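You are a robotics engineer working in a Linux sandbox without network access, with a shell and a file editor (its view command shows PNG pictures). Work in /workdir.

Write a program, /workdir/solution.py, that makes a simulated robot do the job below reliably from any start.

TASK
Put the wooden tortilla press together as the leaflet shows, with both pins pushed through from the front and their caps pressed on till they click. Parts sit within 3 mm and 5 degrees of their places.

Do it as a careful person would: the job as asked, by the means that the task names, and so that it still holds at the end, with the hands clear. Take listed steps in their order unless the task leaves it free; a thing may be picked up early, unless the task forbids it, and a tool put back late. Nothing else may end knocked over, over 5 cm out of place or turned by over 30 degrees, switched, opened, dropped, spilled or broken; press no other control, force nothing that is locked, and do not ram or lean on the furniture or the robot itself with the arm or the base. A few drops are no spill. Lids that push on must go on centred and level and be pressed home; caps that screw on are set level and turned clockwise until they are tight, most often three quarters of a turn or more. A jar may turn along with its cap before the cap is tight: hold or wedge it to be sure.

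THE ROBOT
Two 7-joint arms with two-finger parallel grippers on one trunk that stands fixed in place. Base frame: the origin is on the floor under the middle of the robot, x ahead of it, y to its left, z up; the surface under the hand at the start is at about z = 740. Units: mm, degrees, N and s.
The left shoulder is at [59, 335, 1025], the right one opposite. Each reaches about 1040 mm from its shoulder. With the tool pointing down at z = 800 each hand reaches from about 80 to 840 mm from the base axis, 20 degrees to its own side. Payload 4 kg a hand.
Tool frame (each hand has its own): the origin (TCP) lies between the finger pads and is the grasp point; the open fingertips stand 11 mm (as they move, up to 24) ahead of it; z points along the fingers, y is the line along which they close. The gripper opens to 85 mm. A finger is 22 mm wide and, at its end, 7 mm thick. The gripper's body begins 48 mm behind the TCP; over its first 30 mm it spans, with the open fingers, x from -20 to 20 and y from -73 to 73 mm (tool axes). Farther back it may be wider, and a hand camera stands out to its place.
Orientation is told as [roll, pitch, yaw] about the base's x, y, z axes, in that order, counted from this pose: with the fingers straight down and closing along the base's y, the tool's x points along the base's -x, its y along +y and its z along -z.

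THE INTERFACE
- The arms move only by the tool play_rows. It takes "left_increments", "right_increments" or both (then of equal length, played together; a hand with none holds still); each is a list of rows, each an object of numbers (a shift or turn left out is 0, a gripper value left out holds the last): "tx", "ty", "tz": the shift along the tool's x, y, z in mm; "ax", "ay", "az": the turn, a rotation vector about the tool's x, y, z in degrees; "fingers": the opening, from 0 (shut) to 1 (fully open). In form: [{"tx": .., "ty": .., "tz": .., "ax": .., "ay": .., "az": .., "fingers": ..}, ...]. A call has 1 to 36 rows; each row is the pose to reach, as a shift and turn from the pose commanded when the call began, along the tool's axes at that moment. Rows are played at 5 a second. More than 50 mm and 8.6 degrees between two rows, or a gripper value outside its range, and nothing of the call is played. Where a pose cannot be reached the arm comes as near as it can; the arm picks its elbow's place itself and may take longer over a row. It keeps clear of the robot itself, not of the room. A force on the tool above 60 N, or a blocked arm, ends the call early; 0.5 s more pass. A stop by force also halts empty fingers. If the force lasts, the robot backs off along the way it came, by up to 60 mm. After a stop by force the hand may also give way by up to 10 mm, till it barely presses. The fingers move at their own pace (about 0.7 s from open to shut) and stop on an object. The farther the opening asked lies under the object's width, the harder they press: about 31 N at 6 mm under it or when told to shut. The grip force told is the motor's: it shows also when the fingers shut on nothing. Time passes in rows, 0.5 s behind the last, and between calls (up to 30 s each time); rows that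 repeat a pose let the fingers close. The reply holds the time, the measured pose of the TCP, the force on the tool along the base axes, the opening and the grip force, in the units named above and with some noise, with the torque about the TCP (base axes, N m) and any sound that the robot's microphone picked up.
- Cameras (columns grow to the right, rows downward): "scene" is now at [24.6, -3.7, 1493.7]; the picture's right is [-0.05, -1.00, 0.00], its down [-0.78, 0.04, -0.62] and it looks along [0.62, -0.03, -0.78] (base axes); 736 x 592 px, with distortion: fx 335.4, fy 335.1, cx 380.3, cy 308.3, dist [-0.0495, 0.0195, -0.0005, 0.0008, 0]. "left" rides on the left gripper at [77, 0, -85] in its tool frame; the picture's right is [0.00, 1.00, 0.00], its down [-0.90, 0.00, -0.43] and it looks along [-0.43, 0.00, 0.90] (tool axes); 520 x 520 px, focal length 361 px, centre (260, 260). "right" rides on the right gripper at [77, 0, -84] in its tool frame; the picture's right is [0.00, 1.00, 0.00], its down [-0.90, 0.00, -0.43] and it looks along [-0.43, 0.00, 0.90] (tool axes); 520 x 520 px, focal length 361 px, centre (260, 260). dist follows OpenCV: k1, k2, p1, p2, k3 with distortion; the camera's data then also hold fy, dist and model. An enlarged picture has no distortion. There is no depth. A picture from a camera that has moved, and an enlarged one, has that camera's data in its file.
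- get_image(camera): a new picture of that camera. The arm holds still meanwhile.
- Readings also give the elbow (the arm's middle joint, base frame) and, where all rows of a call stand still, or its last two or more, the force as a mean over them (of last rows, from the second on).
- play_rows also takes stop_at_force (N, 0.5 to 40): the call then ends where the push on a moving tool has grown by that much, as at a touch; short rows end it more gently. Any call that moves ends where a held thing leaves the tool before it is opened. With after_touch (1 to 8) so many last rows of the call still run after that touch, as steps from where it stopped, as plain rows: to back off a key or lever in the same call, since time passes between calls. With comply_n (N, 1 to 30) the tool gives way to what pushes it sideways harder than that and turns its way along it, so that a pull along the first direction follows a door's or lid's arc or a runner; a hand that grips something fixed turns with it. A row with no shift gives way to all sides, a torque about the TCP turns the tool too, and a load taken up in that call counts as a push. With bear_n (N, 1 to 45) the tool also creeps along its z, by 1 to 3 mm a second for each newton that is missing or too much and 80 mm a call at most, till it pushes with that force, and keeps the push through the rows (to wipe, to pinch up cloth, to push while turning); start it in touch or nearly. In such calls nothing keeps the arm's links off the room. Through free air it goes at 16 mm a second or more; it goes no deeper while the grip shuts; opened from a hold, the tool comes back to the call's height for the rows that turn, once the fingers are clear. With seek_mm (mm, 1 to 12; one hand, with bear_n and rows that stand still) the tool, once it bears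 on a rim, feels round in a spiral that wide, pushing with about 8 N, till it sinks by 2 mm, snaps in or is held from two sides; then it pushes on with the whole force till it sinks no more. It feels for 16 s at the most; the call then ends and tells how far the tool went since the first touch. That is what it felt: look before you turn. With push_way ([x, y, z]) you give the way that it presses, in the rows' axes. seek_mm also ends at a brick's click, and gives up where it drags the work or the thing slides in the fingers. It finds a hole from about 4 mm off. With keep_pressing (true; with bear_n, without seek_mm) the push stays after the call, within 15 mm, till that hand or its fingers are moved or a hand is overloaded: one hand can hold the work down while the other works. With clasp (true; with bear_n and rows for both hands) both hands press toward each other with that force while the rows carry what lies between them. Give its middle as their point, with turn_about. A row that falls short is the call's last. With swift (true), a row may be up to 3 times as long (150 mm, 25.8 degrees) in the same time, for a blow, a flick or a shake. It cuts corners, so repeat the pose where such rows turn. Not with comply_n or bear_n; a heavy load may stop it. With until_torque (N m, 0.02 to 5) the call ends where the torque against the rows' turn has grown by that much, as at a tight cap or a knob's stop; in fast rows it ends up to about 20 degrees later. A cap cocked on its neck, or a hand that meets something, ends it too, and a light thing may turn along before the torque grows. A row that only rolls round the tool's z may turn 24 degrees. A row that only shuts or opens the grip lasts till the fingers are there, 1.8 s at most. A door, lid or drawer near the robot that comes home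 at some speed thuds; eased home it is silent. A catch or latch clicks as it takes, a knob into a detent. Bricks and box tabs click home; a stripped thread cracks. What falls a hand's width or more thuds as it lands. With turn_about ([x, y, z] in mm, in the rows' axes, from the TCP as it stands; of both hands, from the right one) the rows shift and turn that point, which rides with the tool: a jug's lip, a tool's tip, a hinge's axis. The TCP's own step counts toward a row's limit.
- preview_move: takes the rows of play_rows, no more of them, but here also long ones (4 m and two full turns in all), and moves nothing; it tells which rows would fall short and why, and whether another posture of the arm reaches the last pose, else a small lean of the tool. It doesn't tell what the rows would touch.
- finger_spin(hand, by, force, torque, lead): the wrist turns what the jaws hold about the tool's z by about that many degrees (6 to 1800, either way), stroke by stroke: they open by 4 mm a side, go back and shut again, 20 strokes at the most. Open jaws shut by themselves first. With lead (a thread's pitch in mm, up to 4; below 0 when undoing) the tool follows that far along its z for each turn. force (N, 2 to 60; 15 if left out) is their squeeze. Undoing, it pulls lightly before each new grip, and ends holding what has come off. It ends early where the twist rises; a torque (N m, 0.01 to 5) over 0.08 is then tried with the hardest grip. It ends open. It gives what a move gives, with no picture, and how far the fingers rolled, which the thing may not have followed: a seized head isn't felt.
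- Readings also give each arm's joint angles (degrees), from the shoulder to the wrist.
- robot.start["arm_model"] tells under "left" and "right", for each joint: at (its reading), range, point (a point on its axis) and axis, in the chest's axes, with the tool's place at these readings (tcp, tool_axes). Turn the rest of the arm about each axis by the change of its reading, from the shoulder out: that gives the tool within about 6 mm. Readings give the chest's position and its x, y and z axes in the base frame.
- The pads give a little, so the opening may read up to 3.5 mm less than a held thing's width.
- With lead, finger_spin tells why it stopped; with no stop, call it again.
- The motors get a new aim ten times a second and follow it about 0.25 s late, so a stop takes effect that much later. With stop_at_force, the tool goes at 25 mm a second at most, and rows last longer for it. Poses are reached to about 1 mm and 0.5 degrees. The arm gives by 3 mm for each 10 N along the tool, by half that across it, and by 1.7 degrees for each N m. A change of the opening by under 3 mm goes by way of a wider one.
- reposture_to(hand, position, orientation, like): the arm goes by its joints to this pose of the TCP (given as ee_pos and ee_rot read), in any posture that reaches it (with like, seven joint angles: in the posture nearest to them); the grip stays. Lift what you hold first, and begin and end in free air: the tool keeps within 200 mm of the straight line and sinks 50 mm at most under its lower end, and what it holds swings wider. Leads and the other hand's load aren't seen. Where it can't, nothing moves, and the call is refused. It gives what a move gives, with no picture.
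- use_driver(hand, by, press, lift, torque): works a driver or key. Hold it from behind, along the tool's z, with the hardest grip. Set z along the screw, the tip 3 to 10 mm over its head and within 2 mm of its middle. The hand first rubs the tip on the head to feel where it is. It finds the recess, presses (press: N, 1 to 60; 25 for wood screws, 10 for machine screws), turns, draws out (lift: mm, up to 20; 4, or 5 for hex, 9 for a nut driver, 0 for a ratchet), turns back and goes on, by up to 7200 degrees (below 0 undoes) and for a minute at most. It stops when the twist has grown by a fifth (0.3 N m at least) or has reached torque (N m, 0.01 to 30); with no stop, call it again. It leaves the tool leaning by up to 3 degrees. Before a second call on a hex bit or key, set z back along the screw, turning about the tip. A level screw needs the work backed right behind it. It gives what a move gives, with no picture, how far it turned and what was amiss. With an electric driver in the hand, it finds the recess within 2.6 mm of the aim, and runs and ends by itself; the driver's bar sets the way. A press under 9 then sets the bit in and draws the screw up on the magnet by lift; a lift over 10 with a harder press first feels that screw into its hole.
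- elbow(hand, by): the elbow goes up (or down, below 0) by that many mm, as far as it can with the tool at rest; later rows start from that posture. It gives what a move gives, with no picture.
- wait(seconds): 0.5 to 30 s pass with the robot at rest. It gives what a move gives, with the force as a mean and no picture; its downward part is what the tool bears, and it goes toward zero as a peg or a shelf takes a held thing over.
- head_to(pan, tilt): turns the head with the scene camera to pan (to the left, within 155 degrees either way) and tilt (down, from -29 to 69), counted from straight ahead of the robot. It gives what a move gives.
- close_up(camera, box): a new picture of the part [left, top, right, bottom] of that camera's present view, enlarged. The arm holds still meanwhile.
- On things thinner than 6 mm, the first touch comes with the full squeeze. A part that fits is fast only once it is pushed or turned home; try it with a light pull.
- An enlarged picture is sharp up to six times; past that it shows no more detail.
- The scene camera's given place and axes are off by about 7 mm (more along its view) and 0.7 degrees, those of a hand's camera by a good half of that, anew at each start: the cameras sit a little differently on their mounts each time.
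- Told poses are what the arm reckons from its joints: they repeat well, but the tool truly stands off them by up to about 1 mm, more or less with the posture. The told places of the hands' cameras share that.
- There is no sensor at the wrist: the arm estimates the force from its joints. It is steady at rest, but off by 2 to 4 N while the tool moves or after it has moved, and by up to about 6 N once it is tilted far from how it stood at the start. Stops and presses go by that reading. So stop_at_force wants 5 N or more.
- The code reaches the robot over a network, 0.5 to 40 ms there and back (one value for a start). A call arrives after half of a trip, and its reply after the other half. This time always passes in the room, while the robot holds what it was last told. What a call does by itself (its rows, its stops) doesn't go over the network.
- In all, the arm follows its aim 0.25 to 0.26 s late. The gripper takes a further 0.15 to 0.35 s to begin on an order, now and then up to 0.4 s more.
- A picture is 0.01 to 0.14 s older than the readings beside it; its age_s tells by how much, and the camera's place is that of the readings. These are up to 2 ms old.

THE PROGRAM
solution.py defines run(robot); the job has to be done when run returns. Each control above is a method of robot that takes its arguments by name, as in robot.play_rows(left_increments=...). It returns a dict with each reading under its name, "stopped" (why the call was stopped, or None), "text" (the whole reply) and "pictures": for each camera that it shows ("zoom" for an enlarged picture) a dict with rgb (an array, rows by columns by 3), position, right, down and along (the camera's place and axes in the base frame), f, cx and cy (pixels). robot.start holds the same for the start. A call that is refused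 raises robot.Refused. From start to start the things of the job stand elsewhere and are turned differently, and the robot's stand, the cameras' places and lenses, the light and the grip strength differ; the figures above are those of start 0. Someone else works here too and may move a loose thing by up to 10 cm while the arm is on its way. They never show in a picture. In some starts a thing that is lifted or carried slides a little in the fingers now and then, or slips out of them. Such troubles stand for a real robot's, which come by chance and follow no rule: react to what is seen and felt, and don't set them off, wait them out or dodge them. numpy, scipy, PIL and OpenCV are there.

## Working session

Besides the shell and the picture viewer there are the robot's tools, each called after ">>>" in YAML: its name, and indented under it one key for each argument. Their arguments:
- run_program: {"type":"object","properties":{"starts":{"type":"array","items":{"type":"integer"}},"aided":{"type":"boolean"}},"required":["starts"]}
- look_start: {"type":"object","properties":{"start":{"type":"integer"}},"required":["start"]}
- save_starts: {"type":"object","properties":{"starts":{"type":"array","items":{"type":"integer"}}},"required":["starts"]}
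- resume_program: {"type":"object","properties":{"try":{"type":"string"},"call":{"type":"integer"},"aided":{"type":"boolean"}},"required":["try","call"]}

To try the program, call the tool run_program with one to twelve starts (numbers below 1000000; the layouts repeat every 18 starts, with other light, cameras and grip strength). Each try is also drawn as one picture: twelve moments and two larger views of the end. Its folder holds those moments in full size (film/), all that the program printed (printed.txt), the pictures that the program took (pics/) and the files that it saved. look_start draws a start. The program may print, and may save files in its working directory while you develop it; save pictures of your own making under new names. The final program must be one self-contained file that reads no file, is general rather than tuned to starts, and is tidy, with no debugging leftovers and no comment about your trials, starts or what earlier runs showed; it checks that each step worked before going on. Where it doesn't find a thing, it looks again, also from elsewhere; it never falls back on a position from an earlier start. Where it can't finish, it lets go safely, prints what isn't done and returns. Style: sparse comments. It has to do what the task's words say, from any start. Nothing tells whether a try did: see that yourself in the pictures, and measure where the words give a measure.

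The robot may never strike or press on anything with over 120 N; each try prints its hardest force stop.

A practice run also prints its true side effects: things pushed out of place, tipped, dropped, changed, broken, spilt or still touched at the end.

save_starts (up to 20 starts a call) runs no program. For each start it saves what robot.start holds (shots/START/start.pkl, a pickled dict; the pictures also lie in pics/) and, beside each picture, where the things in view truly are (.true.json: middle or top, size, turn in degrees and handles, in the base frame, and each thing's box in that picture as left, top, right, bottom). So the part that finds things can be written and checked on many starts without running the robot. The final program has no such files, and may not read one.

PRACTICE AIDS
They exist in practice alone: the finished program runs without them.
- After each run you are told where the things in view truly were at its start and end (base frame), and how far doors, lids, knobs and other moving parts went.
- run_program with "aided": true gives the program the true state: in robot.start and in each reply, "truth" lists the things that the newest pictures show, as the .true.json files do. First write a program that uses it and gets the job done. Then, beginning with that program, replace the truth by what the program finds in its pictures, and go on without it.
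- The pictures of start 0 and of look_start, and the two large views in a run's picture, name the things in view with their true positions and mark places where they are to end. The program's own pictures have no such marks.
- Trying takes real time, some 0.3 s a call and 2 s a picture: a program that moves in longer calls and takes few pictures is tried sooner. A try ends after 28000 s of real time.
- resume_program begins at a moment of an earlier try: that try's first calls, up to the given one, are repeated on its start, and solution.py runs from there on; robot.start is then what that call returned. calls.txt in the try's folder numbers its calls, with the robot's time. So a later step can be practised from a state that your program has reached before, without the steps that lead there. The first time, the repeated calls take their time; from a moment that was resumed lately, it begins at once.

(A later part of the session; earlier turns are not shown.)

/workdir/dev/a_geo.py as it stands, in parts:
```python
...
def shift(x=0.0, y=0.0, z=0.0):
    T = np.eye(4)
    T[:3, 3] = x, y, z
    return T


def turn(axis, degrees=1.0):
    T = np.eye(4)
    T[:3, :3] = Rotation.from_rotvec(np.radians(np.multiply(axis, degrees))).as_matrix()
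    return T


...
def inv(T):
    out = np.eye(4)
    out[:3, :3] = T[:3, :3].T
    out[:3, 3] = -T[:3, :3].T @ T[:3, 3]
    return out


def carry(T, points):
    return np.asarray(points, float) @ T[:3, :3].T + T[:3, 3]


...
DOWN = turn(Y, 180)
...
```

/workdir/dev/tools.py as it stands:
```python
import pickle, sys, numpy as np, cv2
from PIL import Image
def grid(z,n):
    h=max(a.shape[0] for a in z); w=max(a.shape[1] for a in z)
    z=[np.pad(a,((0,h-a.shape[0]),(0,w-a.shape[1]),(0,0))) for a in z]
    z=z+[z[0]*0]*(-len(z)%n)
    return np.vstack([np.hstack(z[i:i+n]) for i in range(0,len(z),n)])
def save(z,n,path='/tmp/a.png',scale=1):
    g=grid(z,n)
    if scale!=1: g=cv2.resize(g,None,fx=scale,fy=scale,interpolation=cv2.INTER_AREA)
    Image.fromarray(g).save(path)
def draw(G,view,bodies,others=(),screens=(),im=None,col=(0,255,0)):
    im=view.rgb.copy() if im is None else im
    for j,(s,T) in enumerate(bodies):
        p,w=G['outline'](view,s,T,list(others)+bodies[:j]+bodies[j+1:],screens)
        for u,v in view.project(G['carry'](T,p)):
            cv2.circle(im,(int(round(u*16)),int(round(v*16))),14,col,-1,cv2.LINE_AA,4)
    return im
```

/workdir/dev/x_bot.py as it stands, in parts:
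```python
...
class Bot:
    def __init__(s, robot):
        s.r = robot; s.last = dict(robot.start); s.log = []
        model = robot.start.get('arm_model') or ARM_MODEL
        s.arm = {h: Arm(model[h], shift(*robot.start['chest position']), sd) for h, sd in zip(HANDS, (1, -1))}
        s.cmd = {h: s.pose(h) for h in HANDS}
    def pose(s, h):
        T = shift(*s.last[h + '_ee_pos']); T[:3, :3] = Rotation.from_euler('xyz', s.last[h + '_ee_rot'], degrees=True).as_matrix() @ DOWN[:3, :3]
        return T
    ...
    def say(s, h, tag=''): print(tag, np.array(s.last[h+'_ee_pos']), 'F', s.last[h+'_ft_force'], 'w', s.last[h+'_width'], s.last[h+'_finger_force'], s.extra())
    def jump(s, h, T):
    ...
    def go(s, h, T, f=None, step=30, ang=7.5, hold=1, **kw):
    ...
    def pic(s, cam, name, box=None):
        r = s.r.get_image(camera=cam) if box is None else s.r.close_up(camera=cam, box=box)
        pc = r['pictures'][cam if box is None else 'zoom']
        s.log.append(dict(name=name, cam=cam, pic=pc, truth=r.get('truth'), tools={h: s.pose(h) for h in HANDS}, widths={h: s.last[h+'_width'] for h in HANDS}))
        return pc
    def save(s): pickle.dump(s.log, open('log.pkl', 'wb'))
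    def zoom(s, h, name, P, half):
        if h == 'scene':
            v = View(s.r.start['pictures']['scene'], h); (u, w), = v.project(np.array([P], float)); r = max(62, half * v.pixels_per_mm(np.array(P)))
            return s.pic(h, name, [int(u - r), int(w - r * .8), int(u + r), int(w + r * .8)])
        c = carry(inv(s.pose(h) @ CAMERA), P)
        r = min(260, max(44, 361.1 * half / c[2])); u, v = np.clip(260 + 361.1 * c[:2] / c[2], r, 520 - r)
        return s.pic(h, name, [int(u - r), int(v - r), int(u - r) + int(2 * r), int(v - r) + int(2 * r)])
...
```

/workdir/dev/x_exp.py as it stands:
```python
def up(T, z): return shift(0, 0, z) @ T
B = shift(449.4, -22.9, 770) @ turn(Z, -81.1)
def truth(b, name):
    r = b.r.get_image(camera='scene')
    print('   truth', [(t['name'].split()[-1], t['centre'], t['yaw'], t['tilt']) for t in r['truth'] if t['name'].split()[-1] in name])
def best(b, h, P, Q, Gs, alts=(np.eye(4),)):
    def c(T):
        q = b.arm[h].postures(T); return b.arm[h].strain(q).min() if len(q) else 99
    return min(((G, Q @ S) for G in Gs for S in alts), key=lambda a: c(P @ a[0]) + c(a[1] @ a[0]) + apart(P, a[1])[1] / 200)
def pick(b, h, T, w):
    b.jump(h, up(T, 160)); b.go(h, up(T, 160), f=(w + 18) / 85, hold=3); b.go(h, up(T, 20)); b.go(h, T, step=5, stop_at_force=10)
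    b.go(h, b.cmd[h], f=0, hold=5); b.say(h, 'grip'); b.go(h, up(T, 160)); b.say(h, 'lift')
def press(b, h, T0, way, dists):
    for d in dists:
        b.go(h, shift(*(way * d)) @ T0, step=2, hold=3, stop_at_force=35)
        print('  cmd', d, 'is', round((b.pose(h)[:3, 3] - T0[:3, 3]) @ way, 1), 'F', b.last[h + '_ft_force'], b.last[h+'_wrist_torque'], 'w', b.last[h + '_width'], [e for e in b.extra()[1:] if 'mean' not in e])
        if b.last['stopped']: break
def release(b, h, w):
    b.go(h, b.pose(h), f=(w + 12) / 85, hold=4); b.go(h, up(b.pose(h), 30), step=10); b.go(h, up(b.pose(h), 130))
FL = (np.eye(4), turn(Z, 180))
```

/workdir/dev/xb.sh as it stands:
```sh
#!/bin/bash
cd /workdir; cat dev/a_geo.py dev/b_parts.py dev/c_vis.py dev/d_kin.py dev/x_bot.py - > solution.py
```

>>> run_program:
  starts: [3]
  aided: true

```text
start 3: the program ran to its end; ended at 202 s after 117 calls; force stops 0; side effects: none; picture: runs/006_start3/film.png
truly, at the start (base frame, mm): wooden press base middle [450.0, -22.0, 755.0], turned -81.0 degrees; short hinge block middle [396.0, 311.0, 765.0], turned 158.0 degrees; tall lever post middle [682.0, 255.0, 792.0], turned -176.0 degrees; short hinge block middle [646.0, 369.0, 765.0], turned -97.0 degrees; tall lever post middle [371.0, 380.0, 792.0], turned -177.0 degrees; wooden press lid middle [622.0, -393.0, 766.0], turned -173.0 degrees; wooden press lever middle [419.0, 228.0, 753.0], turned 174.0 degrees; wooden hinge pin middle [352.0, -268.0, 761.0], turned -76.0 degrees; wooden hinge pin middle [365.0, -321.0, 761.0], turned -76.0 degrees; pin cap middle [379.0, -380.0, 761.0], turned -76.0 degrees; pin cap middle [392.0, -433.0, 761.0], turned -76.0 degrees; pin rest middle [372.0, -350.0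, 750.0], turned -76.0 degrees; leaflet middle [756.0, -65.0, 873.0], turned -89.0 degrees
truly, at the end (base frame, mm): wooden press base middle [450.0, -22.0, 755.0], turned -81.0 degrees; short hinge block middle [403.0, 86.0, 773.0], turned 99.0 degrees; tall lever post middle [497.0, -131.0, 800.0], turned 99.0 degrees; short hinge block middle [455.0, 58.0, 785.0], turned -25.0 degrees; tall lever post middle [438.0, -140.0, 800.0], turned 99.0 degrees; wooden press lid middle [448.0, -6.0, 817.0], turned -82.0 degrees; wooden press lever middle [419.0, 228.0, 753.0], turned 174.0 degrees; wooden hinge pin middle [352.0, -268.0, 761.0], turned -76.0 degrees; wooden hinge pin middle [365.0, -321.0, 761.0], turned -76.0 degrees; pin cap middle [379.0, -380.0, 761.0], turned -76.0 degrees; pin cap middle [392.0, -433.0, 761.0], turned -76.0 degrees; leaflet middle [756.0, -65.0, 873.0], turned -89.0 degrees; pin rest middle [372.0, -350.0, 750.0], turned -76.0 degrees
.42, 0.16] w 18.1 []
  cmd 10 is -0.6 F [0.6, 3.3, 14.6] [-0.07, 0.35, 0.14] w 18.1 []
   truth [('base', [450.0, -22.0, 755.0], -81.0, 0), ('block', [403.0, 86.0, 773.0], 99.0, 0), ('post', [497.0, -131.0, 800.0], 99.0, 0), ('block', [455.0, 53.0, 785.0], -88.0, 90), ('post', [371.0, 380.0, 792.0], -177.0, 0)]
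jump left [-45.2 -49.9  41.   76.2 -32.  -32.3 -16.6] dq 1.4 miss [0.3 0.2] dt 4.1 []
grip [371.1 380.  843.5] F [-0.3, 1.2, 0.5] w 18.1 24.0 ['time: 127.4']
lift [ 370.6  379.9 1003.9] F [1.6, 0.4, -2.7] w 18.1 24.7 ['time: 129.3']
jump left [ 45.4  45.5 -44.3 -61.6  32.5  25.7   7. ] dq 2.3 miss [0.2 0.3] dt 3.5 []
  cmd -22 is -21.9 F [0.4, 1.6, 1.2] [-0.14, 0.08, 0.1] w 18.1 []
  cmd -19 is -18.8 F [1.3, 1.3, 0.0] [-0.08, 0.25, 0.06] w 18.1 []
  cmd -15 is -14.8 F [2.1, 2.0, 0.8] [-0.19, 0.37, 0.15] w 18.1 []
  cmd -10 is -9.8 F [1.1, 2.2, 0.3] [-0.34, 0.14, 0.18] w 18.1 []
  cmd -6 is -5.6 F [0.3, 1.5, 0.0] [-0.23, 0.04, 0.26] w 18.1 []
  cmd -3 is -3.3 F [-0.2, 1.9, -0.2] [-0.33, 0.04, 0.21] w 18.1 []
  cmd 0 is 0.0 F [0.0, 2.2, 0.2] [-0.41, 0.09, 0.24] w 18.1 []
  cmd 2 is 0.1 F [-0.4, 3.3, 3.2] [-0.44, 0.13, 0.24] w 18.1 []
  cmd 4 is 0.1 F [-0.7, 4.5, 6.0] [-0.41, 0.23, 0.21] w 18.1 []
  cmd 7 is 0.2 F [-1.0, 5.7, 10.4] [-0.4, 0.32, 0.18] w 18.1 []
  cmd 10 is 0.2 F [-0.6, 4.8, 13.7] [-0.35, 0.28, 0.18] w 18.1 []
   truth [('base', [450.0, -23.0, 755.0], -81.0, 0), ('block', [403.0, 86.0, 773.0], 99.0, 0), ('post', [497.0, -131.0, 800.0], 99.0, 0), ('block', [455.0, 53.0, 785.0], -88.0, 90), ('post', [438.0, -141.0, 800.0], 99.0, 0)]
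jump left [  -9.   -39.9   97.    42.8  -36.4   -6.7 -166.4] dq 4.1 miss [0.2 0.2] dt 9.1 []
jump right [  66.5   -2.7  102.4  -15.5  -38.8  -28.5 -141.2] dq 1.6 miss [0.6 0.1] dt 7.8 []
grip [ 603.8 -396.7  790.2] F [1.1, -2.1, -0.8] w 32.1 24.7 ['time: 180.4']
lift [ 604.4 -396.9  950.3] F [0.9, -0.5, -4.9] w 32.1 25.0 ['time: 182.3']
jump right [ 21.2  -2.7 -40.6   8.3  22.1   2.5  28.9] dq 1.2 miss [0.4 0.3] dt 2.5 []
  cmd -20 is -21.6 F [0.5, -2.3, 1.8] [0.38, 0.04, 0.07] w 32.1 []
  cmd -10 is -17.8 F [0.0, -4.7, 13.6] [0.4, 0.2, 0.1] w 32.1 []
  cmd -3 is -17.8 F [-2.2, -7.1, 25.3] [0.39, 0.26, -0.12] w 32.1 []
  cmd 0 is -17.7 F [-3.1, -7.7, 31.9] [0.29, 0.68, 0.06] w 32.1 []
  cmd 2 is -17.7 F [-4.4, -8.2, 33.8] [0.34, 0.28, -0.19] w 32.1 []
  cmd 4 is -17.5 F [-4.0, -10.1, 39.4] [0.4, 0.58, 0.18] w 32.1 []
   truth [('base', [450.0, -22.0, 755.0], -81.0, 0), ('lid', [448.0, -6.0, 817.0], -82.0, 11)]
```

```bash
cd /workdir; grep -v '^jump' runs/006_start3/printed.txt | cut -c1-260; tail -2 runs/006_start3/calls.txt
```

```text
grip [645.5 368.3 790. ] F [1.2, 1.6, 1.8] w 18.1 24.2 ['time: 13.3']
lift [645.4 368.3 949.9] F [0.9, 1.3, -0.4] w 18.1 25.2 ['time: 15.2']
  cmd -22 is -21.8 F [1.3, 0.9, 0.4] [-0.07, 0.18, 0.28] w 0.0 []
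  cmd -19 is -18.6 F [0.2, 1.4, 0.8] [-0.01, 0.02, 0.22] w 0.0 []
  cmd -15 is -15.1 F [-0.3, 2.5, 0.4] [-0.23, -0.12, 0.32] w 0.0 []
  cmd -10 is -10.2 F [1.3, 3.1, -0.8] [-0.31, 0.12, 0.29] w 0.0 []
  cmd -6 is -5.3 F [1.4, 1.8, -0.6] [-0.08, 0.16, 0.2] w 0.0 []
  cmd -3 is -2.7 F [0.6, 3.3, -0.1] [-0.28, 0.04, 0.22] w 0.0 []
  cmd 0 is 0.3 F [0.4, 2.6, 0.1] [-0.14, 0.01, 0.28] w 0.0 []
  cmd 2 is 2.5 F [0.1, 2.3, 0.1] [-0.09, -0.08, 0.24] w 0.0 []
  cmd 4 is 3.5 F [2.3, 2.3, 2.8] [-0.05, -0.02, 0.18] w 0.0 []
  cmd 7 is 3.5 F [-0.2, 3.9, 8.8] [-0.1, 0.05, 0.21] w 0.0 []
  cmd 10 is 3.6 F [-1.3, 5.1, 15.1] [-0.11, 0.15, 0.23] w 0.0 []
   truth [('base', [450.0, -22.0, 755.0], -81.0, 0), ('block', [396.0, 311.0, 765.0], 158.0, 0), ('post', [682.0, 255.0, 792.0], -176.0, 0), ('block', [455.0, 53.0, 785.0], -88.0, 90), ('post', [371.0, 380.0, 792.0], -177.0, 0)]
grip [395.7 310.6 789.8] F [0.9, -0.5, 0.9] w 18.1 25.2 ['time: 51.3']
lift [396.4 311.4 949.8] F [1.0, 0.4, -0.7] w 18.1 25.3 ['time: 53.2']
  cmd -22 is -23.6 F [0.8, 2.1, 2.5] [-0.17, 0.05, 0.0] w 18.1 []
  cmd -19 is -19.1 F [-0.2, 1.4, -0.4] [-0.04, -0.03, 0.0] w 18.1 []
  cmd -15 is -14.8 F [0.3, 0.3, -0.5] [0.01, 0.02, 0.04] w 18.1 []
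  cmd -10 is -10.4 F [0.3, 0.8, 1.2] [-0.11, 0.03, 0.05] w 18.1 []
  cmd -6 is -6.0 F [0.4, 0.2, 0.6] [-0.02, 0.02, 0.1] w 18.1 []
  cmd -3 is -3.3 F [0.5, 0.0, 1.7] [0.02, 0.08, 0.11] w 18.1 []
  cmd 0 is -2.9 F [-1.1, 0.5, 8.0] [0.12, 0.04, 0.09] w 18.1 []
  cmd 2 is -2.9 F [-1.2, 0.8, 12.1] [0.25, 0.0, 0.07] w 18.1 []
  cmd 4 is -2.8 F [-1.7, 2.1, 16.9] [0.19, 0.02, 0.06] w 18.1 []
  cmd 7 is -2.6 F [-3.0, 3.5, 22.8] [0.16, 0.06, 0.05] w 18.1 []
  cmd 10 is -1.2 F [-4.2, 4.1, 25.5] [0.16, 0.02, 0.05] w 18.1 []
   truth [('base', [450.0, -22.0, 755.0], -81.0, 0), ('block', [403.0, 86.0, 773.0], 99.0, 0), ('post', [682.0, 255.0, 792.0], -176.0, 0), ('block', [455.0, 53.0, 785.0], -88.0, 90), ('post', [371.0, 380.0, 792.0], -177.0, 0)]
grip [682.1 255.  844. ] F [0.5, 0.1, 1.8] w 18.1 24.5 ['time: 88.4']
lift [ 681.6  255.2 1002.7] F [0.4, 1.9, 0.1] w 18.1 24.5 ['time: 90.3']
  cmd -22 is -21.9 F [1.4, 0.6, -1.2] [-0.02, 0.27, 0.09] w 18.1 []
  cmd -19 is -19.1 F [1.2, 0.0, -0.3] [0.07, 0.22, 0.13] w 18.1 []
  cmd -15 is -15.0 F [1.2, 0.2, 0.3] [-0.02, 0.2, 0.1] w 18.1 []
  cmd -10 is -9.8 F [-0.6, 2.0, -0.3] [-0.28, -0.12, 0.1] w 18.1 []
  cmd -6 is -5.5 F [-0.3, 2.0, -1.0] [-0.28, -0.08, 0.19] w 18.1 []
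  cmd -3 is -3.1 F [0.9, 2.4, -0.5] [-0.3, 0.13, 0.14] w 18.1 []
  cmd 0 is -0.7 F [1.9, 1.5, 2.1] [-0.16, 0.24, 0.19] w 18.1 []
  cmd 2 is -0.7 F [1.8, 1.8, 3.9] [-0.12, 0.31, 0.18] w 18.1 []
  cmd 4 is -0.7 F [1.1, 2.5, 6.4] [-0.08, 0.31, 0.18] w 18.1 []
  cmd 7 is -0.6 F [1.2, 2.1, 10.1] [-0.03, 0.42, 0.16] w 18.1 []
  cmd 10 is -0.6 F [0.6, 3.3, 14.6] [-0.07, 0.35, 0.14] w 18.1 []
   truth [('base', [450.0, -22.0, 755.0], -81.0, 0), ('block', [403.0, 86.0, 773.0], 99.0, 0), ('post', [497.0, -131.0, 800.0], 99.0, 0), ('block', [455.0, 53.0, 785.0], -88.0, 90), ('post', [371.0, 380.0, 792.0], -177.0, 0)]
grip [371.1 380.  843.5] F [-0.3, 1.2, 0.5] w 18.1 24.0 ['time: 127.4']
lift [ 370.6  379.9 1003.9] F [1.6, 0.4, -2.7] w 18.1 24.7 ['time: 129.3']
  cmd -22 is -21.9 F [0.4, 1.6, 1.2] [-0.14, 0.08, 0.1] w 18.1 []
  cmd -19 is -18.8 F [1.3, 1.3, 0.0] [-0.08, 0.25, 0.06] w 18.1 []
  cmd -15 is -14.8 F [2.1, 2.0, 0.8] [-0.19, 0.37, 0.15] w 18.1 []
  cmd -10 is -9.8 F [1.1, 2.2, 0.3] [-0.34, 0.14, 0.18] w 18.1 []
  cmd -6 is -5.6 F [0.3, 1.5, 0.0] [-0.23, 0.04, 0.26] w 18.1 []
  cmd -3 is -3.3 F [-0.2, 1.9, -0.2] [-0.33, 0.04, 0.21] w 18.1 []
  cmd 0 is 0.0 F [0.0, 2.2, 0.2] [-0.41, 0.09, 0.24] w 18.1 []
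  cmd 2 is 0.1 F [-0.4, 3.3, 3.2] [-0.44, 0.13, 0.24] w 18.1 []
  cmd 4 is 0.1 F [-0.7, 4.5, 6.0] [-0.41, 0.23, 0.21] w 18.1 []
  cmd 7 is 0.2 F [-1.0, 5.7, 10.4] [-0.4, 0.32, 0.18] w 18.1 []
  cmd 10 is 0.2 F [-0.6, 4.8, 13.7] [-0.35, 0.28, 0.18] w 18.1 []
   truth [('base', [450.0, -23.0, 755.0], -81.0, 0), ('block', [403.0, 86.0, 773.0], 99.0, 0), ('post', [497.0, -131.0, 800.0], 99.0, 0), ('block', [455.0, 53.0, 785.0], -88.0, 90), ('post', [438.0, -141.0, 800.0], 99.0, 0)]
grip [ 603.8 -396.7  790.2] F [1.1, -2.1, -0.8] w 32.1 24.7 ['time: 180.4']
lift [ 604.4 -396.9  950.3] F [0.9, -0.5, -4.9] w 32.1 25.0 ['time: 182.3']
  cmd -20 is -21.6 F [0.5, -2.3, 1.8] [0.38, 0.04, 0.07] w 32.1 []
  cmd -10 is -17.8 F [0.0, -4.7, 13.6] [0.4, 0.2, 0.1] w 32.1 []
  cmd -3 is -17.8 F [-2.2, -7.1, 25.3] [0.39, 0.26, -0.12] w 32.1 []
  cmd 0 is -17.7 F [-3.1, -7.7, 31.9] [0.29, 0.68, 0.06] w 32.1 []
  cmd 2 is -17.7 F [-4.4, -8.2, 33.8] [0.34, 0.28, -0.19] w 32.1 []
  cmd 4 is -17.5 F [-4.0, -10.1, 39.4] [0.4, 0.58, 0.18] w 32.1 []
   truth [('base', [450.0, -22.0, 755.0], -81.0, 0), ('lid', [448.0, -6.0, 817.0], -82.0, 11)]
116 202.2 s play_rows
117 202.2 s get_image
```

```bash
cd /workdir; (cat dev/x_exp.py; cat <<'EOF'
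def run(robot):
    b = Bot(robot)
    b.jump('right', shift(400,-450,1100)@DOWN)
    h='left'
    for (x,y,yaw,foot,mx,my) in [(645.6,368.5,-96.7,34.5,-1,1),(396,311,158,34.5,-1,-1),(682,255,-176,88.5,1,1),(371,380,-177,88.5,1,-1)]:
        P = shift(x,y,740+foot)@turn(Z,yaw); Q = B@shift(114.3*mx,30*my,foot-22)
        G,Q = best(b,h,P,Q,[shift(0,0,15)@S@DOWN for S in FL],FL)
        pick(b,h,P@G,18)
        b.jump(h,up(Q@G,150)); b.go(h,up(Q@G,30))
        press(b,h,Q@G,-Z,[-18,3])
        release(b,h,18)
    truth(b,'block post base')
    b.jump('left', shift(400,450,1100)@DOWN)
    h='right'
    P=shift(721.2,-382.2,752)@turn(Z,-173.1); Q=B@shift(-114.3,0,12)
    G,Q = best(b,h,P,Q,[shift(118,0,38)@S@DOWN for S in FL])
    pick(b,h,P@G,32); b.jump(h,up(Q@G,160)); b.go(h,up(Q@G,40)); b.pic(h,'lid')
    press(b,h,Q@G,-Z,[-20,-3,2]); release(b,h,32); truth(b,'lid base')
    print('PIN')
    P=shift(317.9,-277.0,761)@turn(Z,13.9); Q=B@shift(-114.3,-39,12.3)@turn(Z,90)
    G=shift(-14.5,0,14)@DOWN
    pick(b,h,P@G,22); T=Q@G; way=Q[:3,0]
    b.jump(h,up(shift(*(-100*way))@T,100)); b.go(h,shift(*(-100*way))@T); b.pic(h,'pin')
    press(b,h,T,way,[-94,-90,-86,-80,-74,-70,-66,-50,-34,-30,-26,-15,-6,-3,0,2,4,6]); release(b,h,22); truth(b,'lid base pin')
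    b.save()
EOF
) | dev/xb.sh
```

```text
(no output)
```

>>> run_program:
  starts: [21]
  aided: true

```text
start 21: the program ran to its end; ended at 211 s after 102 calls; force stops 0; side effects: none; picture: runs/007_start21/film.png
truly, at the start (base frame, mm): wooden press base middle [450.0, -22.0, 755.0], turned -81.0 degrees; short hinge block middle [396.0, 311.0, 765.0], turned 158.0 degrees; tall lever post middle [682.0, 255.0, 792.0], turned -176.0 degrees; short hinge block middle [646.0, 369.0, 765.0], turned -97.0 degrees; tall lever post middle [371.0, 380.0, 792.0], turned -177.0 degrees; wooden press lid middle [622.0, -393.0, 766.0], turned -173.0 degrees; wooden press lever middle [419.0, 228.0, 753.0], turned 174.0 degrees; wooden hinge pin middle [352.0, -268.0, 761.0], turned -76.0 degrees; wooden hinge pin middle [365.0, -321.0, 761.0], turned -76.0 degrees; pin cap middle [379.0, -380.0, 761.0], turned -76.0 degrees; pin cap middle [392.0, -433.0, 761.0], turned -76.0 degrees; pin rest middle [372.0, -350.0, 750.0], turned -76.0 degrees; leaflet middle [756.0, -65.0, 873.0], turned -89.0 degrees
truly, at the end (base frame, mm): wooden press base middle [451.0, -22.0, 755.0], turned -82.0 degrees; short hinge block middle [405.0, 87.0, 773.0], turned 98.0 degrees; tall lever post middle [497.0, -131.0, 800.0], turned 98.0 degrees; short hinge block middle [464.0, 95.0, 773.0], turned -82.0 degrees; tall lever post middle [438.0, -140.0, 800.0], turned 98.0 degrees; wooden press lid middle [450.0, -8.0, 796.0], turned -82.0 degrees; wooden press lever middle [419.0, 228.0, 753.0], turned 174.0 degrees; wooden hinge pin middle [431.0, 91.0, 782.0], turned -82.0 degrees; wooden hinge pin middle [365.0, -322.0, 761.0],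 turned -76.0 degrees; pin cap middle [379.0, -380.0, 761.0], turned -76.0 degrees; pin cap middle [392.0, -433.0, 761.0], turned -76.0 degrees; leaflet middle [756.0, -65.0, 873.0], turned -89.0 degrees
462.0, 95.0, 773.0], -81.0, 0), ('post', [437.0, -140.0, 800.0], 99.0, 0)]
jump left [  -9.7  -40.2   96.2   44.6  -36.    -8.4 -167.2] dq 1.7 miss [0.7 0.2] dt 9.0 []
jump right [  66.2   -2.6  102.4  -15.6  -39.   -28.6 -141.1] dq 1.5 miss [0.8 0.1] dt 7.8 []
grip [ 603.9 -395.9  790.2] F [1.9, 1.5, 0.0] w 32.0 30.9 ['time: 136.2']
lift [ 603.8 -396.7  950.4] F [-0.3, 1.0, -4.4] w 32.0 30.8 ['time: 138.1']
jump right [ 21.1  -2.7 -40.4   8.3  22.1   2.5  29.1] dq 1.3 miss [0.3 0.4] dt 2.5 []
  cmd -20 is -19.8 F [-0.2, 2.0, -3.4] [-0.4, -0.04, 0.23] w 32.0 []
  cmd -3 is -3.5 F [-0.1, 3.3, -3.9] [-0.51, 0.05, 0.08] w 32.0 []
  cmd 2 is -3.4 F [-1.1, 1.3, 5.9] [-0.61, 0.24, 0.02] w 32.0 []
   truth [('base', [450.0, -22.0, 755.0], -81.0, 0), ('lid', [448.0, -9.0, 796.0], -81.0, 0)]
PIN
jump right [-75.   -5.4 -55.5  47.1  11.4 -14.2  97. ] dq 2.0 miss [0.5 0.2] dt 5.5 []
grip [ 303.5 -280.2  774.8] F [0.4, 0.8, 1.2] w 21.8 30.8 ['time: 166.8']
lift [ 303.6 -280.6  935. ] F [1.3, 1.8, 0.9] w 21.8 30.9 ['time: 168.7']
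jump right [ 86.7  13.3  38.4 -30.4   5.3   3.2 -46.4] dq 0.3 miss [0.5 0.2] dt 4.5 []
  cmd -94 is -94.1 F [0.4, 1.0, -0.5] [-0.28, 0.15, 0.12] w 21.8 []
  cmd -90 is -90.1 F [1.5, 0.0, 0.2] [-0.16, 0.14, -0.06] w 21.8 []
  cmd -86 is -86.2 F [1.8, 0.6, -0.5] [-0.28, 0.32, 0.03] w 21.8 []
  cmd -80 is -79.5 F [1.4, 0.5, 0.5] [-0.2, 0.34, 0.12] w 21.8 []
  cmd -74 is -74.4 F [1.4, 0.2, 0.3] [-0.08, 0.35, 0.03] w 21.8 []
  cmd -70 is -70.0 F [0.8, -0.5, 0.6] [-0.14, 0.23, 0.09] w 21.8 []
  cmd -66 is -66.0 F [0.2, -1.4, 0.4] [-0.07, 0.13, 0.11] w 21.8 []
  cmd -50 is -50.3 F [0.9, -0.3, -1.5] [-0.11, 0.18, 0.03] w 21.8 []
  cmd -34 is -34.0 F [0.0, 0.4, -0.8] [-0.14, 0.07, 0.12] w 21.1 []
  cmd -30 is -30.3 F [0.2, 0.4, 0.0] [-0.21, 0.09, 0.17] w 21.1 []
  cmd -26 is -26.2 F [0.8, 0.4, 0.2] [-0.23, 0.1, 0.14] w 21.1 []
  cmd -15 is -15.1 F [0.3, 0.0, 0.0] [-0.21, 0.13, 0.01] w 21.1 []
  cmd -6 is -5.9 F [1.4, 0.7, 0.4] [-0.18, 0.31, 0.07] w 21.1 []
  cmd -3 is -3.0 F [1.8, 0.9, -0.4] [-0.21, 0.24, 0.11] w 21.1 []
  cmd 0 is -0.1 F [0.5, 0.9, -0.3] [-0.16, 0.07, 0.06] w 21.1 []
  cmd 2 is 0.3 F [-1.6, 0.0, 0.5] [-0.22, 0.26, 0.07] w 21.1 []
  cmd 4 is 1.9 F [-2.0, 0.3, 0.0] [-0.09, 0.35, 0.14] w 21.1 []
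  cmd 6 is 3.1 F [-3.1, -0.5, 1.2] [-0.03, 0.18, -0.08] w 21.1 []
   truth [('base', [451.0, -22.0, 755.0], -82.0, 0), ('lid', [450.0, -8.0, 796.0], -82.0, 0), ('pin', [431.0, 91.0, 782.0], -82.0, 90), ('pin', [365.0, -322.0, 761.0], -76.0, 90)]
```

```bash
cd /workdir; tail -1 runs/007_start21/calls.txt; python3 - <<'EOF'
import pickle
d=pickle.load(open('shots/3/start.pkl','rb'))
open('dev/x_exp.py','a').write('ARM_MODEL = '+repr(d['arm_model'])+'\n')
EOF
(cat dev/x_exp.py; cat <<'EOF'
def run(robot):
    print(list(robot.start.keys()))
    b = Bot(robot)
    h='right'
    pin=shift(396.4,86.2,782.2)@turn(Z,8.2); way=pin[:3,0]
    P=shift(369.0,-383.0,760.7)@turn(Z,13.9); Q=pin@shift(78)
    G=shift(14,0,24.5)@turn(Z,180)@DOWN
    T=P@G
    b.jump(h, up(T, 160)); b.go(h, up(T, 160), f=30 / 85, hold=3); b.go(h, up(T, 10))
    press(b,h,T,-Z,[-2,0,2,3])
    z=b.pose(h)[2,3]; T=up(T,z+0.6-T[2,3]); b.go(h,T,hold=2)
    b.go(h, T, f=0, hold=5); b.say(h, 'grip'); b.zoom(h,'cap',carry(P,[10,0,0]),30)
    T=shift(*(P[:3,0]*20))@up(T,1); b.go(h,T,step=5); b.say(h,'slid');b.go(h,up(T,-1)); b.go(h,up(T,-1),f=26/85,hold=4)
    T=up(T,-10); b.go(h,T,step=3); b.go(h,T,f=0,hold=5); b.say(h,'regrip'); b.zoom(h,'cap',carry(P,[30,0,0]),30)
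    b.go(h,up(T,160)); truth(b,'cap rest')
    G=inv(P@shift(20))@T; print(G)
    # backstop
    L=pin@shift(-22,0,0)@turn(Y,-35)@shift(-11.5,0,0)@shift(0,0,18)@DOWN
    L=min([L,L@turn(Z,180)],key=lambda T:T[2,0]*-1)
    b.jump('left',up(shift(*(-20*way))@L,120)); b.go('left',b.cmd['left'],f=0,hold=5); b.go('left',shift(*(-20*way))@L)
    press(b,'left',L,way,[-8,-4,-2,0,1])
    T=Q@G
    b.jump(h,up(shift(*(24*way))@T,100)); b.go(h,shift(*(24*way))@T); b.pic(h,'cap'); b.pic('left','cap'); b.zoom('scene','both',pin[:3,3]+40*way,200) if 'scene' in robot.start['pictures'] else b.pic('scene','both')
    for d in [-16,-12,-9,-6,-4,-2,0,2,4,6,8,10]:
        press(b,h,T,-way,[d]); print('        left',b.last['left_ft_force'],round((b.pose('left')[:3,3]-L[:3,3])@way,1))
        if 'click' in b.last['text']: break
    truth(b,'cap pin base')
    b.save()
EOF
) | dev/xb.sh
```

```text
102 210.9 s get_image
```

>>> resume_program:
  try: "007_start21"
  call: 101
  aided: true

```text
start 21: the program ran to its end; ended at 279 s after 44 calls; force stops 0; side effects: press base is still touched; press pin0 is still touched; press cap0 is still touched; picture: runs/008_start21/film.png
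truly, at the start (base frame, mm): wooden press base middle [450.0, -22.0, 755.0], turned -81.0 degrees; short hinge block middle [396.0, 311.0, 765.0], turned 158.0 degrees; tall lever post middle [682.0, 255.0, 792.0], turned -176.0 degrees; short hinge block middle [646.0, 369.0, 765.0], turned -97.0 degrees; tall lever post middle [371.0, 380.0, 792.0], turned -177.0 degrees; wooden press lid middle [622.0, -393.0, 766.0], turned -173.0 degrees; wooden press lever middle [419.0, 228.0, 753.0], turned 174.0 degrees; wooden hinge pin middle [352.0, -268.0, 761.0], turned -76.0 degrees; wooden hinge pin middle [365.0, -321.0, 761.0], turned -76.0 degrees; pin cap middle [379.0, -380.0, 761.0], turned -76.0 degrees; pin cap middle [392.0, -433.0, 761.0], turned -76.0 degrees; pin rest middle [372.0, -350.0, 750.0], turned -76.0 degrees; leaflet middle [756.0, -65.0, 873.0], turned -89.0 degrees
truly, at the end (base frame, mm): wooden press base middle [454.0, -22.0, 755.0], turned -83.0 degrees; short hinge block middle [410.0, 87.0, 773.0], turned 98.0 degrees; tall lever post middle [499.0, -132.0, 799.0], turned 97.0 degrees; short hinge block middle [469.0, 95.0, 775.0], turned -83.0 degrees; tall lever post middle [439.0, -140.0, 799.0], turned 98.0 degrees; wooden press lid middle [452.0, -8.0, 797.0], turned -82.0 degrees; wooden press lever middle [419.0, 228.0, 753.0], turned 174.0 degrees; wooden hinge pin middle [428.0, 89.0, 783.0], turned -83.0 degrees; wooden hinge pin middle [366.0, -323.0, 761.0], turned -76.0 degrees; pin cap middle [487.0, 97.0, 787.0], turned -82.0 degrees; leaflet middle [756.0, -65.0, 873.0], turned -89.0 degrees; pin rest middle [373.0, -351.0, 750.0], turned -76.0 degrees
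-0.2, 0.2, -0.1] [-0.08, 0.11, 0.01] w 30.3 []
  cmd 3 is 1.9 F [1.0, 0.2, 1.7] [-0.03, 0.22, 0.03] w 30.3 []
grip [ 382.9 -379.4  784.8] F [1.2, 2.8, 2.2] w 21.1 30.9 ['time: 228.1']
slid [ 401.8 -374.9  784.8] F [-0.4, -0.5, -0.1] w 21.1 31.1 ['time: 229.8']
regrip [ 402.1 -375.   775.1] F [0.5, 0.2, 1.2] w 21.8 31.2 ['time: 236.4']
   truth [('cap', [396.0, -376.0, 921.0], -77.0, 92), ('cap', [393.0, -434.0, 761.0], -76.0, 90), ('rest', [373.0, -351.0, 750.0], -76.0, 0)]
[[ 1.  -0.  -0.  14. ]
 [-0.  -1.   0.   0. ]
 [-0.   0.  -1.  14.2]
 [ 0.   0.   0.   1. ]]
jump left [   2.2   19.7 -108.9   37.5   77.3  -21.2   12.6] dq 2.6 miss [0.4 0.3] dt 5.5 []
  cmd -8 is -10.2 F [-6.8, 1.2, 4.4] [-0.03, 0.18, -0.16] w 0.0 []
  cmd -4 is -5.1 F [-3.6, 0.5, 2.1] [0.14, -0.07, 0.0] w 0.0 []
  cmd -2 is -4.3 F [-6.6, 0.1, 3.3] [0.02, -0.02, 0.01] w 0.0 []
  cmd 0 is -0.3 F [-3.7, -2.1, 4.5] [0.36, -0.02, 0.12] w 0.0 []
  cmd 1 is -0.2 F [-4.9, -2.1, 4.8] [0.34, 0.11, 0.13] w 0.0 []
jump right [ 35.3  43.7 -42.9 -59.4  35.3  26.8 -75.8] dq 2.2 miss [0.5 0.4] dt 4.4 []
  cmd -16 is -18.2 F [5.9, 1.9, -0.9] [-0.22, 0.4, 0.14] w 21.8 []
        left [-3.6, -2.0, 3.0] -0.5
  cmd -12 is -16.3 F [8.8, 3.1, -1.5] [-0.42, 0.34, 0.12] w 21.8 []
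        left [-5.3, -1.6, 1.4] -1.7
  cmd -9 is -12.4 F [7.4, 2.4, -3.8] [-0.32, 0.28, 0.12] w 21.8 []
        left [-4.9, -1.6, 1.0] -1.7
  cmd -6 is -11.7 F [10.7, 3.5, -4.7] [-0.23, 0.15, 0.13] w 21.8 []
        left [-5.8, -1.4, 2.6] -2.3
  cmd -4 is -10.3 F [11.2, 4.3, -4.2] [-0.19, 0.13, -0.06] w 21.8 []
        left [-8.0, -1.0, 2.2] -3.3
  cmd -2 is -9.2 F [12.9, 4.5, -4.8] [-0.21, -0.01, 0.02] w 21.8 []
        left [-8.6, -1.2, 3.7] -4.1
  cmd 0 is -8.5 F [13.9, 5.0, -3.3] [-0.23, -0.05, 0.12] w 21.8 []
        left [-8.4, -0.7, 3.9] -4.2
  cmd 2 is -6.8 F [14.2, 3.3, -1.4] [-0.06, -0.12, 0.06] w 21.8 []
        left [-9.9, -1.9, 4.4] -4.5
  cmd 4 is -4.7 F [13.5, 1.6, 1.2] [-0.05, -0.02, 0.01] w 21.8 []
        left [-10.9, -0.9, 5.0] -4.4
  cmd 6 is -4.1 F [15.3, 2.1, 0.8] [-0.11, 0.06, 0.07] w 21.8 []
        left [-10.5, -0.8, 4.8] -4.4
  cmd 8 is -3.8 F [18.4, 3.0, -0.5] [-0.02, 0.05, -0.01] w 21.8 []
        left [-11.3, -1.2, 5.8] -4.6
  cmd 10 is -2.2 F [20.1, 5.0, -1.3] [0.03, 0.11, -0.06] w 21.8 []
        left [-12.0, -0.4, 6.0] -5.4
   truth [('base', [454.0, -22.0, 755.0], -83.0, 0), ('pin', [428.0, 89.0, 783.0], -83.0, 88), ('pin', [366.0, -323.0, 761.0], -76.0, 90), ('cap', [487.0, 97.0, 787.0], -82.0, 87)]
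```

```bash
cd /workdir; head -8 runs/008_start21/printed.txt | cut -c1-420; python3 - <<'EOF'
import sys; sys.path.insert(0,'dev')
from tools import *
L=pickle.load(open('runs/008_start21/log.pkl','rb'))
z=[l['pic']['rgb'] for l in L]
z[-1]=cv2.resize(z[-1][200:460,220:480],(520,520),interpolation=cv2.INTER_CUBIC)
L=pickle.load(open('runs/007_start21/log.pkl','rb'))
save(z+[L[-1]['pic']['rgb']],3,scale=.85)
EOF
```

```text
['stopped', 'text', 'time', 'left_ee_pos', 'left_ee_rot', 'left_ft_force', 'left_wrist_torque', 'left_width', 'left_finger_force', 'left_joint angles', 'left_elbow', 'right_ee_pos', 'right_ee_rot', 'right_ft_force', 'right_wrist_torque', 'right_width', 'right_finger_force', 'right_joint angles', 'right_elbow', "right joints allow a turn about the tool's z of", 'chest position', 'chest axes', 'head pan, tilt', 'truth'
jump right [-32.6 -34.2  55.7  39.8 -35.8 -23.7 -87.1] dq 2.5 miss [0.9 0.1] dt 5.0 []
  cmd -2 is -1.7 F [0.6, -1.2, 0.7] [0.13, 0.02, -0.06] w 30.3 []
  cmd 0 is 0.6 F [0.7, -0.4, 0.8] [0.0, 0.19, 0.11] w 30.3 []
  cmd 2 is 1.5 F [-0.2, 0.2, -0.1] [-0.08, 0.11, 0.01] w 30.3 []
  cmd 3 is 1.9 F [1.0, 0.2, 1.7] [-0.03, 0.22, 0.03] w 30.3 []
grip [ 382.9 -379.4  784.8] F [1.2, 2.8, 2.2] w 21.1 30.9 ['time: 228.1']
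slid [ 401.8 -374.9  784.8] F [-0.4, -0.5, -0.1] w 21.1 31.1 ['time: 229.8']
```

View /tmp/a.png

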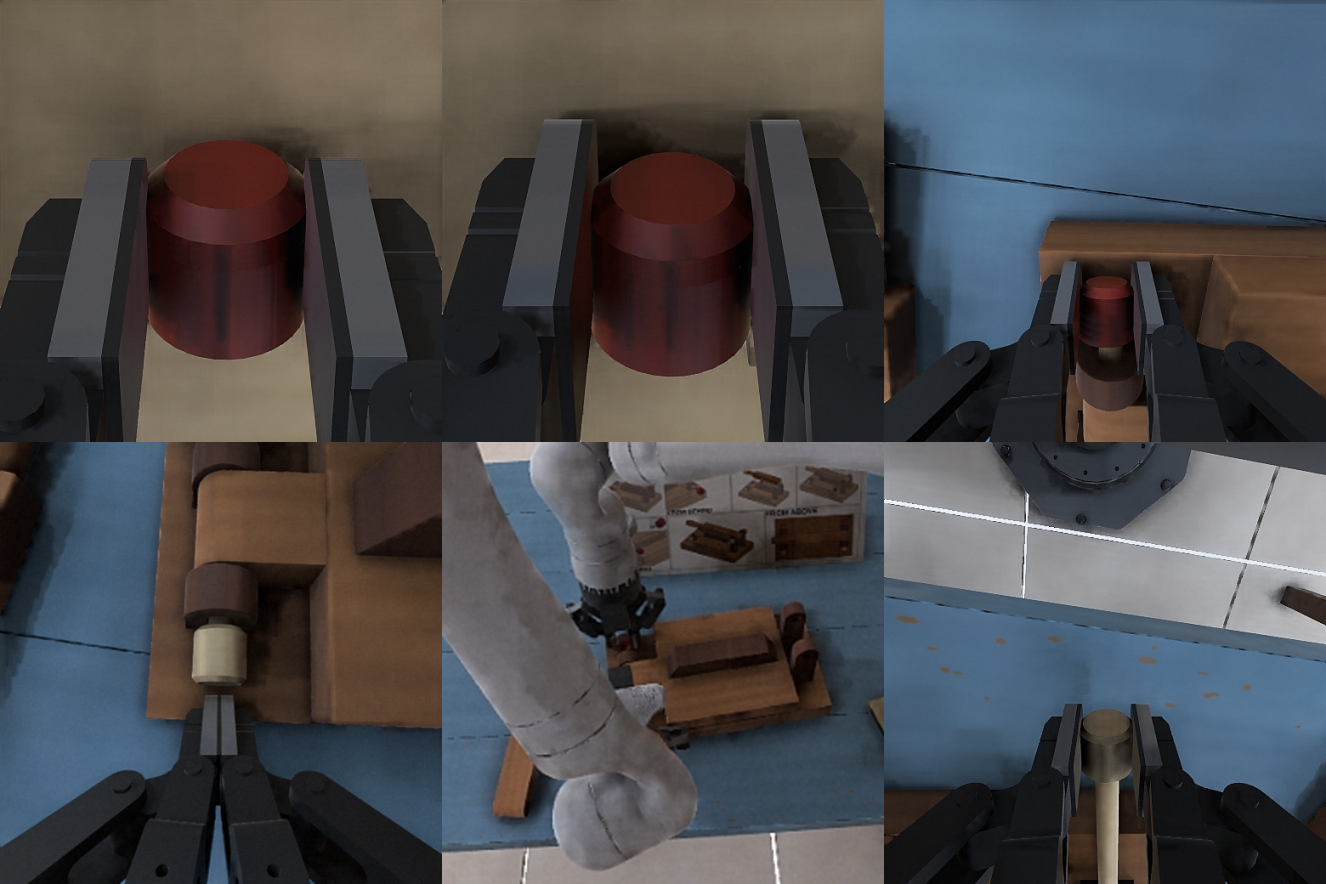

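```bash
cd /workdir; python3 - <<'EOF'
s=open('solution.py').read()
s=s.replace("L=pin@shift(-22,0,0)@turn(Y,-35)@shift(-11.5,0,0)@shift(0,0,18)@DOWN","L=pin@shift(-22,0,3)@turn(Y,-30)@shift(-11,0,24)@DOWN")
s=s.replace("[-8,-4,-2,0,1]","[-8,-4,-2,-1,0]").replace("[-16,-12,-9,-6,-4,-2,0,2,4,6,8,10]","[-18,-15,-12,-9,-6,-4,-2,0,2,4,6,8,10,12,14,16]")
s=s.replace("    truth(b,'cap pin base')\n    b.save()","""    b.pic(h,'cap'); b.pic('left','cap')
    b.go('left',shift(*(-10*way))@b.pose('left')); b.go('left',up(b.cmd['left'],60)); truth(b,'cap pin base')
    b.go(h,b.pose(h)); T=b.pose(h); print('pull')
    press(b,h,T,way,[2,4,6,10]); release(b,h,22); b.go('left',up(shift(-50,200,100)@b.cmd['left'],60)); b.go('right',up(shift(-50,-300,100)@b.cmd['right'],60));truth(b,'cap pin base block')
    b.pic('scene','end',[300,250,440,362])
    b.save()""")
s=s.replace("    print(list(robot.start.keys()))\n","")
open('solution.py','w').write(s)
EOF
```

```text
(no output)
```

>>> resume_program:
  try: "007_start21"
  call: 101
  aided: true

```text
start 21: the program ran to its end; ended at 303 s after 64 calls; force stops 0; side effects: none; picture: runs/009_start21/film.png
truly, at the start (base frame, mm): wooden press base middle [450.0, -22.0, 755.0], turned -81.0 degrees; short hinge block middle [396.0, 311.0, 765.0], turned 158.0 degrees; tall lever post middle [682.0, 255.0, 792.0], turned -176.0 degrees; short hinge block middle [646.0, 369.0, 765.0], turned -97.0 degrees; tall lever post middle [371.0, 380.0, 792.0], turned -177.0 degrees; wooden press lid middle [622.0, -393.0, 766.0], turned -173.0 degrees; wooden press lever middle [419.0, 228.0, 753.0], turned 174.0 degrees; wooden hinge pin middle [352.0, -268.0, 761.0], turned -76.0 degrees; wooden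 hinge pin middle [365.0, -321.0, 761.0], turned -76.0 degrees; pin cap middle [379.0, -380.0, 761.0], turned -76.0 degrees; pin cap middle [392.0, -433.0, 761.0], turned -76.0 degrees; pin rest middle [372.0, -350.0, 750.0], turned -76.0 degrees; leaflet middle [756.0, -65.0, 873.0], turned -89.0 degrees
truly, at the end (base frame, mm): wooden press base middle [446.0, -23.0, 755.0], turned -80.0 degrees; short hinge block middle [396.0, 85.0, 773.0], turned 100.0 degrees; tall lever post middle [494.0, -131.0, 800.0], turned 100.0 degrees; short hinge block middle [456.0, 95.0, 773.0], turned -81.0 degrees; tall lever post middle [436.0, -141.0, 800.0], turned 100.0 degrees; wooden press lid middle [444.0, -9.0, 796.0], turned -80.0 degrees; wooden press lever middle [419.0, 228.0, 753.0], turned 174.0 degrees; wooden hinge pin middle [422.0, 89.0, 782.0], turned -80.0 degrees; wooden hinge pin middle [367.0, -322.0, 761.0], turned -76.0 degrees; pin cap middle [476.0, 98.0, 782.0], turned -80.0 degrees; pin cap middle [395.0, -434.0, 761.0], turned -76.0 degrees; pin rest middle [374.0, -351.0, 750.0], turned -76.0 degrees
8, 0.03, 0.04] w 0.0 []
jump right [ 35.2  43.6 -43.  -59.3  35.2  26.7 -75.7] dq 2.0 miss [0.7 0.2] dt 4.5 []
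  cmd -18 is -18.0 F [1.5, 0.7, -0.6] [-0.19, 0.19, 0.19] w 21.8 []
        left [1.0, 0.2, -0.1] -0.0
  cmd -15 is -14.9 F [2.1, 0.6, -0.7] [-0.19, 0.47, 0.14] w 21.8 []
        left [1.3, -0.1, -0.1] -0.0
  cmd -12 is -12.1 F [2.1, 1.2, -0.1] [-0.35, 0.41, 0.08] w 21.8 []
        left [1.4, 0.0, -0.2] -0.0
  cmd -9 is -9.7 F [1.6, 1.8, -0.6] [-0.35, 0.28, 0.1] w 21.8 []
        left [1.4, -0.1, -0.5] -0.0
  cmd -6 is -6.3 F [0.9, 1.2, -1.0] [-0.17, 0.16, 0.18] w 21.8 []
        left [1.2, 0.2, 0.3] -0.0
  cmd -4 is -4.4 F [0.0, 0.7, 0.1] [-0.16, 0.22, 0.0] w 21.8 []
        left [0.8, 0.2, 0.0] -0.0
  cmd -2 is -2.3 F [0.6, 0.4, -0.1] [-0.18, 0.01, 0.1] w 21.8 []
        left [0.5, -0.1, 1.3] -0.2
  cmd 0 is -1.0 F [2.5, 0.6, -0.1] [-0.24, 0.08, 0.16] w 21.8 []
        left [-0.9, -0.2, 1.8] -0.6
  cmd 2 is 0.1 F [5.2, 1.5, -1.6] [-0.11, -0.07, 0.01] w 21.8 ['heard: snap']
        left [-3.7, -1.2, 2.6] -0.8
  cmd 4 is 0.4 F [7.4, 1.6, -0.9] [-0.15, -0.07, 0.15] w 21.8 []
        left [-4.1, -1.1, 1.2] -1.4
  cmd 6 is 1.4 F [8.7, 1.9, -1.1] [-0.18, 0.01, 0.19] w 21.8 []
        left [-4.1, -1.3, 0.6] -2.2
  cmd 8 is 2.6 F [10.0, 2.5, -0.8] [-0.02, -0.05, 0.03] w 21.8 []
        left [-6.8, -1.7, 2.3] -3.4
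  cmd 10 is 3.0 F [11.3, 2.4, -0.7] [-0.07, 0.0, 0.08] w 21.8 []
        left [-7.4, -1.1, 1.7] -3.7
  cmd 12 is 4.4 F [12.8, 3.3, -0.8] [-0.1, 0.0, 0.05] w 21.8 []
        left [-7.2, -0.9, 2.0] -4.7
  cmd 14 is 5.3 F [14.5, 2.5, -0.9] [-0.05, 0.11, 0.1] w 21.8 []
        left [-8.3, -0.8, 1.7] -5.6
  cmd 16 is 6.3 F [16.4, 4.0, -1.1] [-0.03, 0.03, 0.07] w 21.8 []
        left [-10.8, -1.8, 1.4] -6.4
   truth [('base', [443.0, -24.0, 755.0], -79.0, 0), ('pin', [415.0, 87.0, 782.0], -81.0, 89), ('pin', [367.0, -322.0, 761.0], -76.0, 90), ('cap', [470.0, 96.0, 783.0], -81.0, 89)]
pull
  cmd 2 is 1.9 F [0.4, -0.7, -0.5] [0.03, 0.23, 0.16] w 21.8 []
  cmd 4 is 2.4 F [-2.4, -1.7, 0.1] [0.06, 0.29, 0.16] w 21.8 []
  cmd 6 is 3.7 F [-4.0, -0.8, 0.6] [-0.06, 0.17, 0.16] w 21.8 []
  cmd 10 is 8.0 F [-4.1, -1.0, 0.8] [-0.06, 0.07, -0.03] w 21.8 []
   truth [('base', [446.0, -23.0, 755.0], -80.0, 0), ('block', [396.0, 85.0, 773.0], 100.0, 0), ('block', [456.0, 95.0, 773.0], -81.0, 0), ('pin', [422.0, 89.0, 782.0], -80.0, 90), ('pin', [367.0, -322.0, 761.0], -76.0, 90), ('cap', [476.0, 98.0, 782.0], -80.0, 90), ('cap', [395.0, -434.0, 761.0], -76.0, 90)]
```

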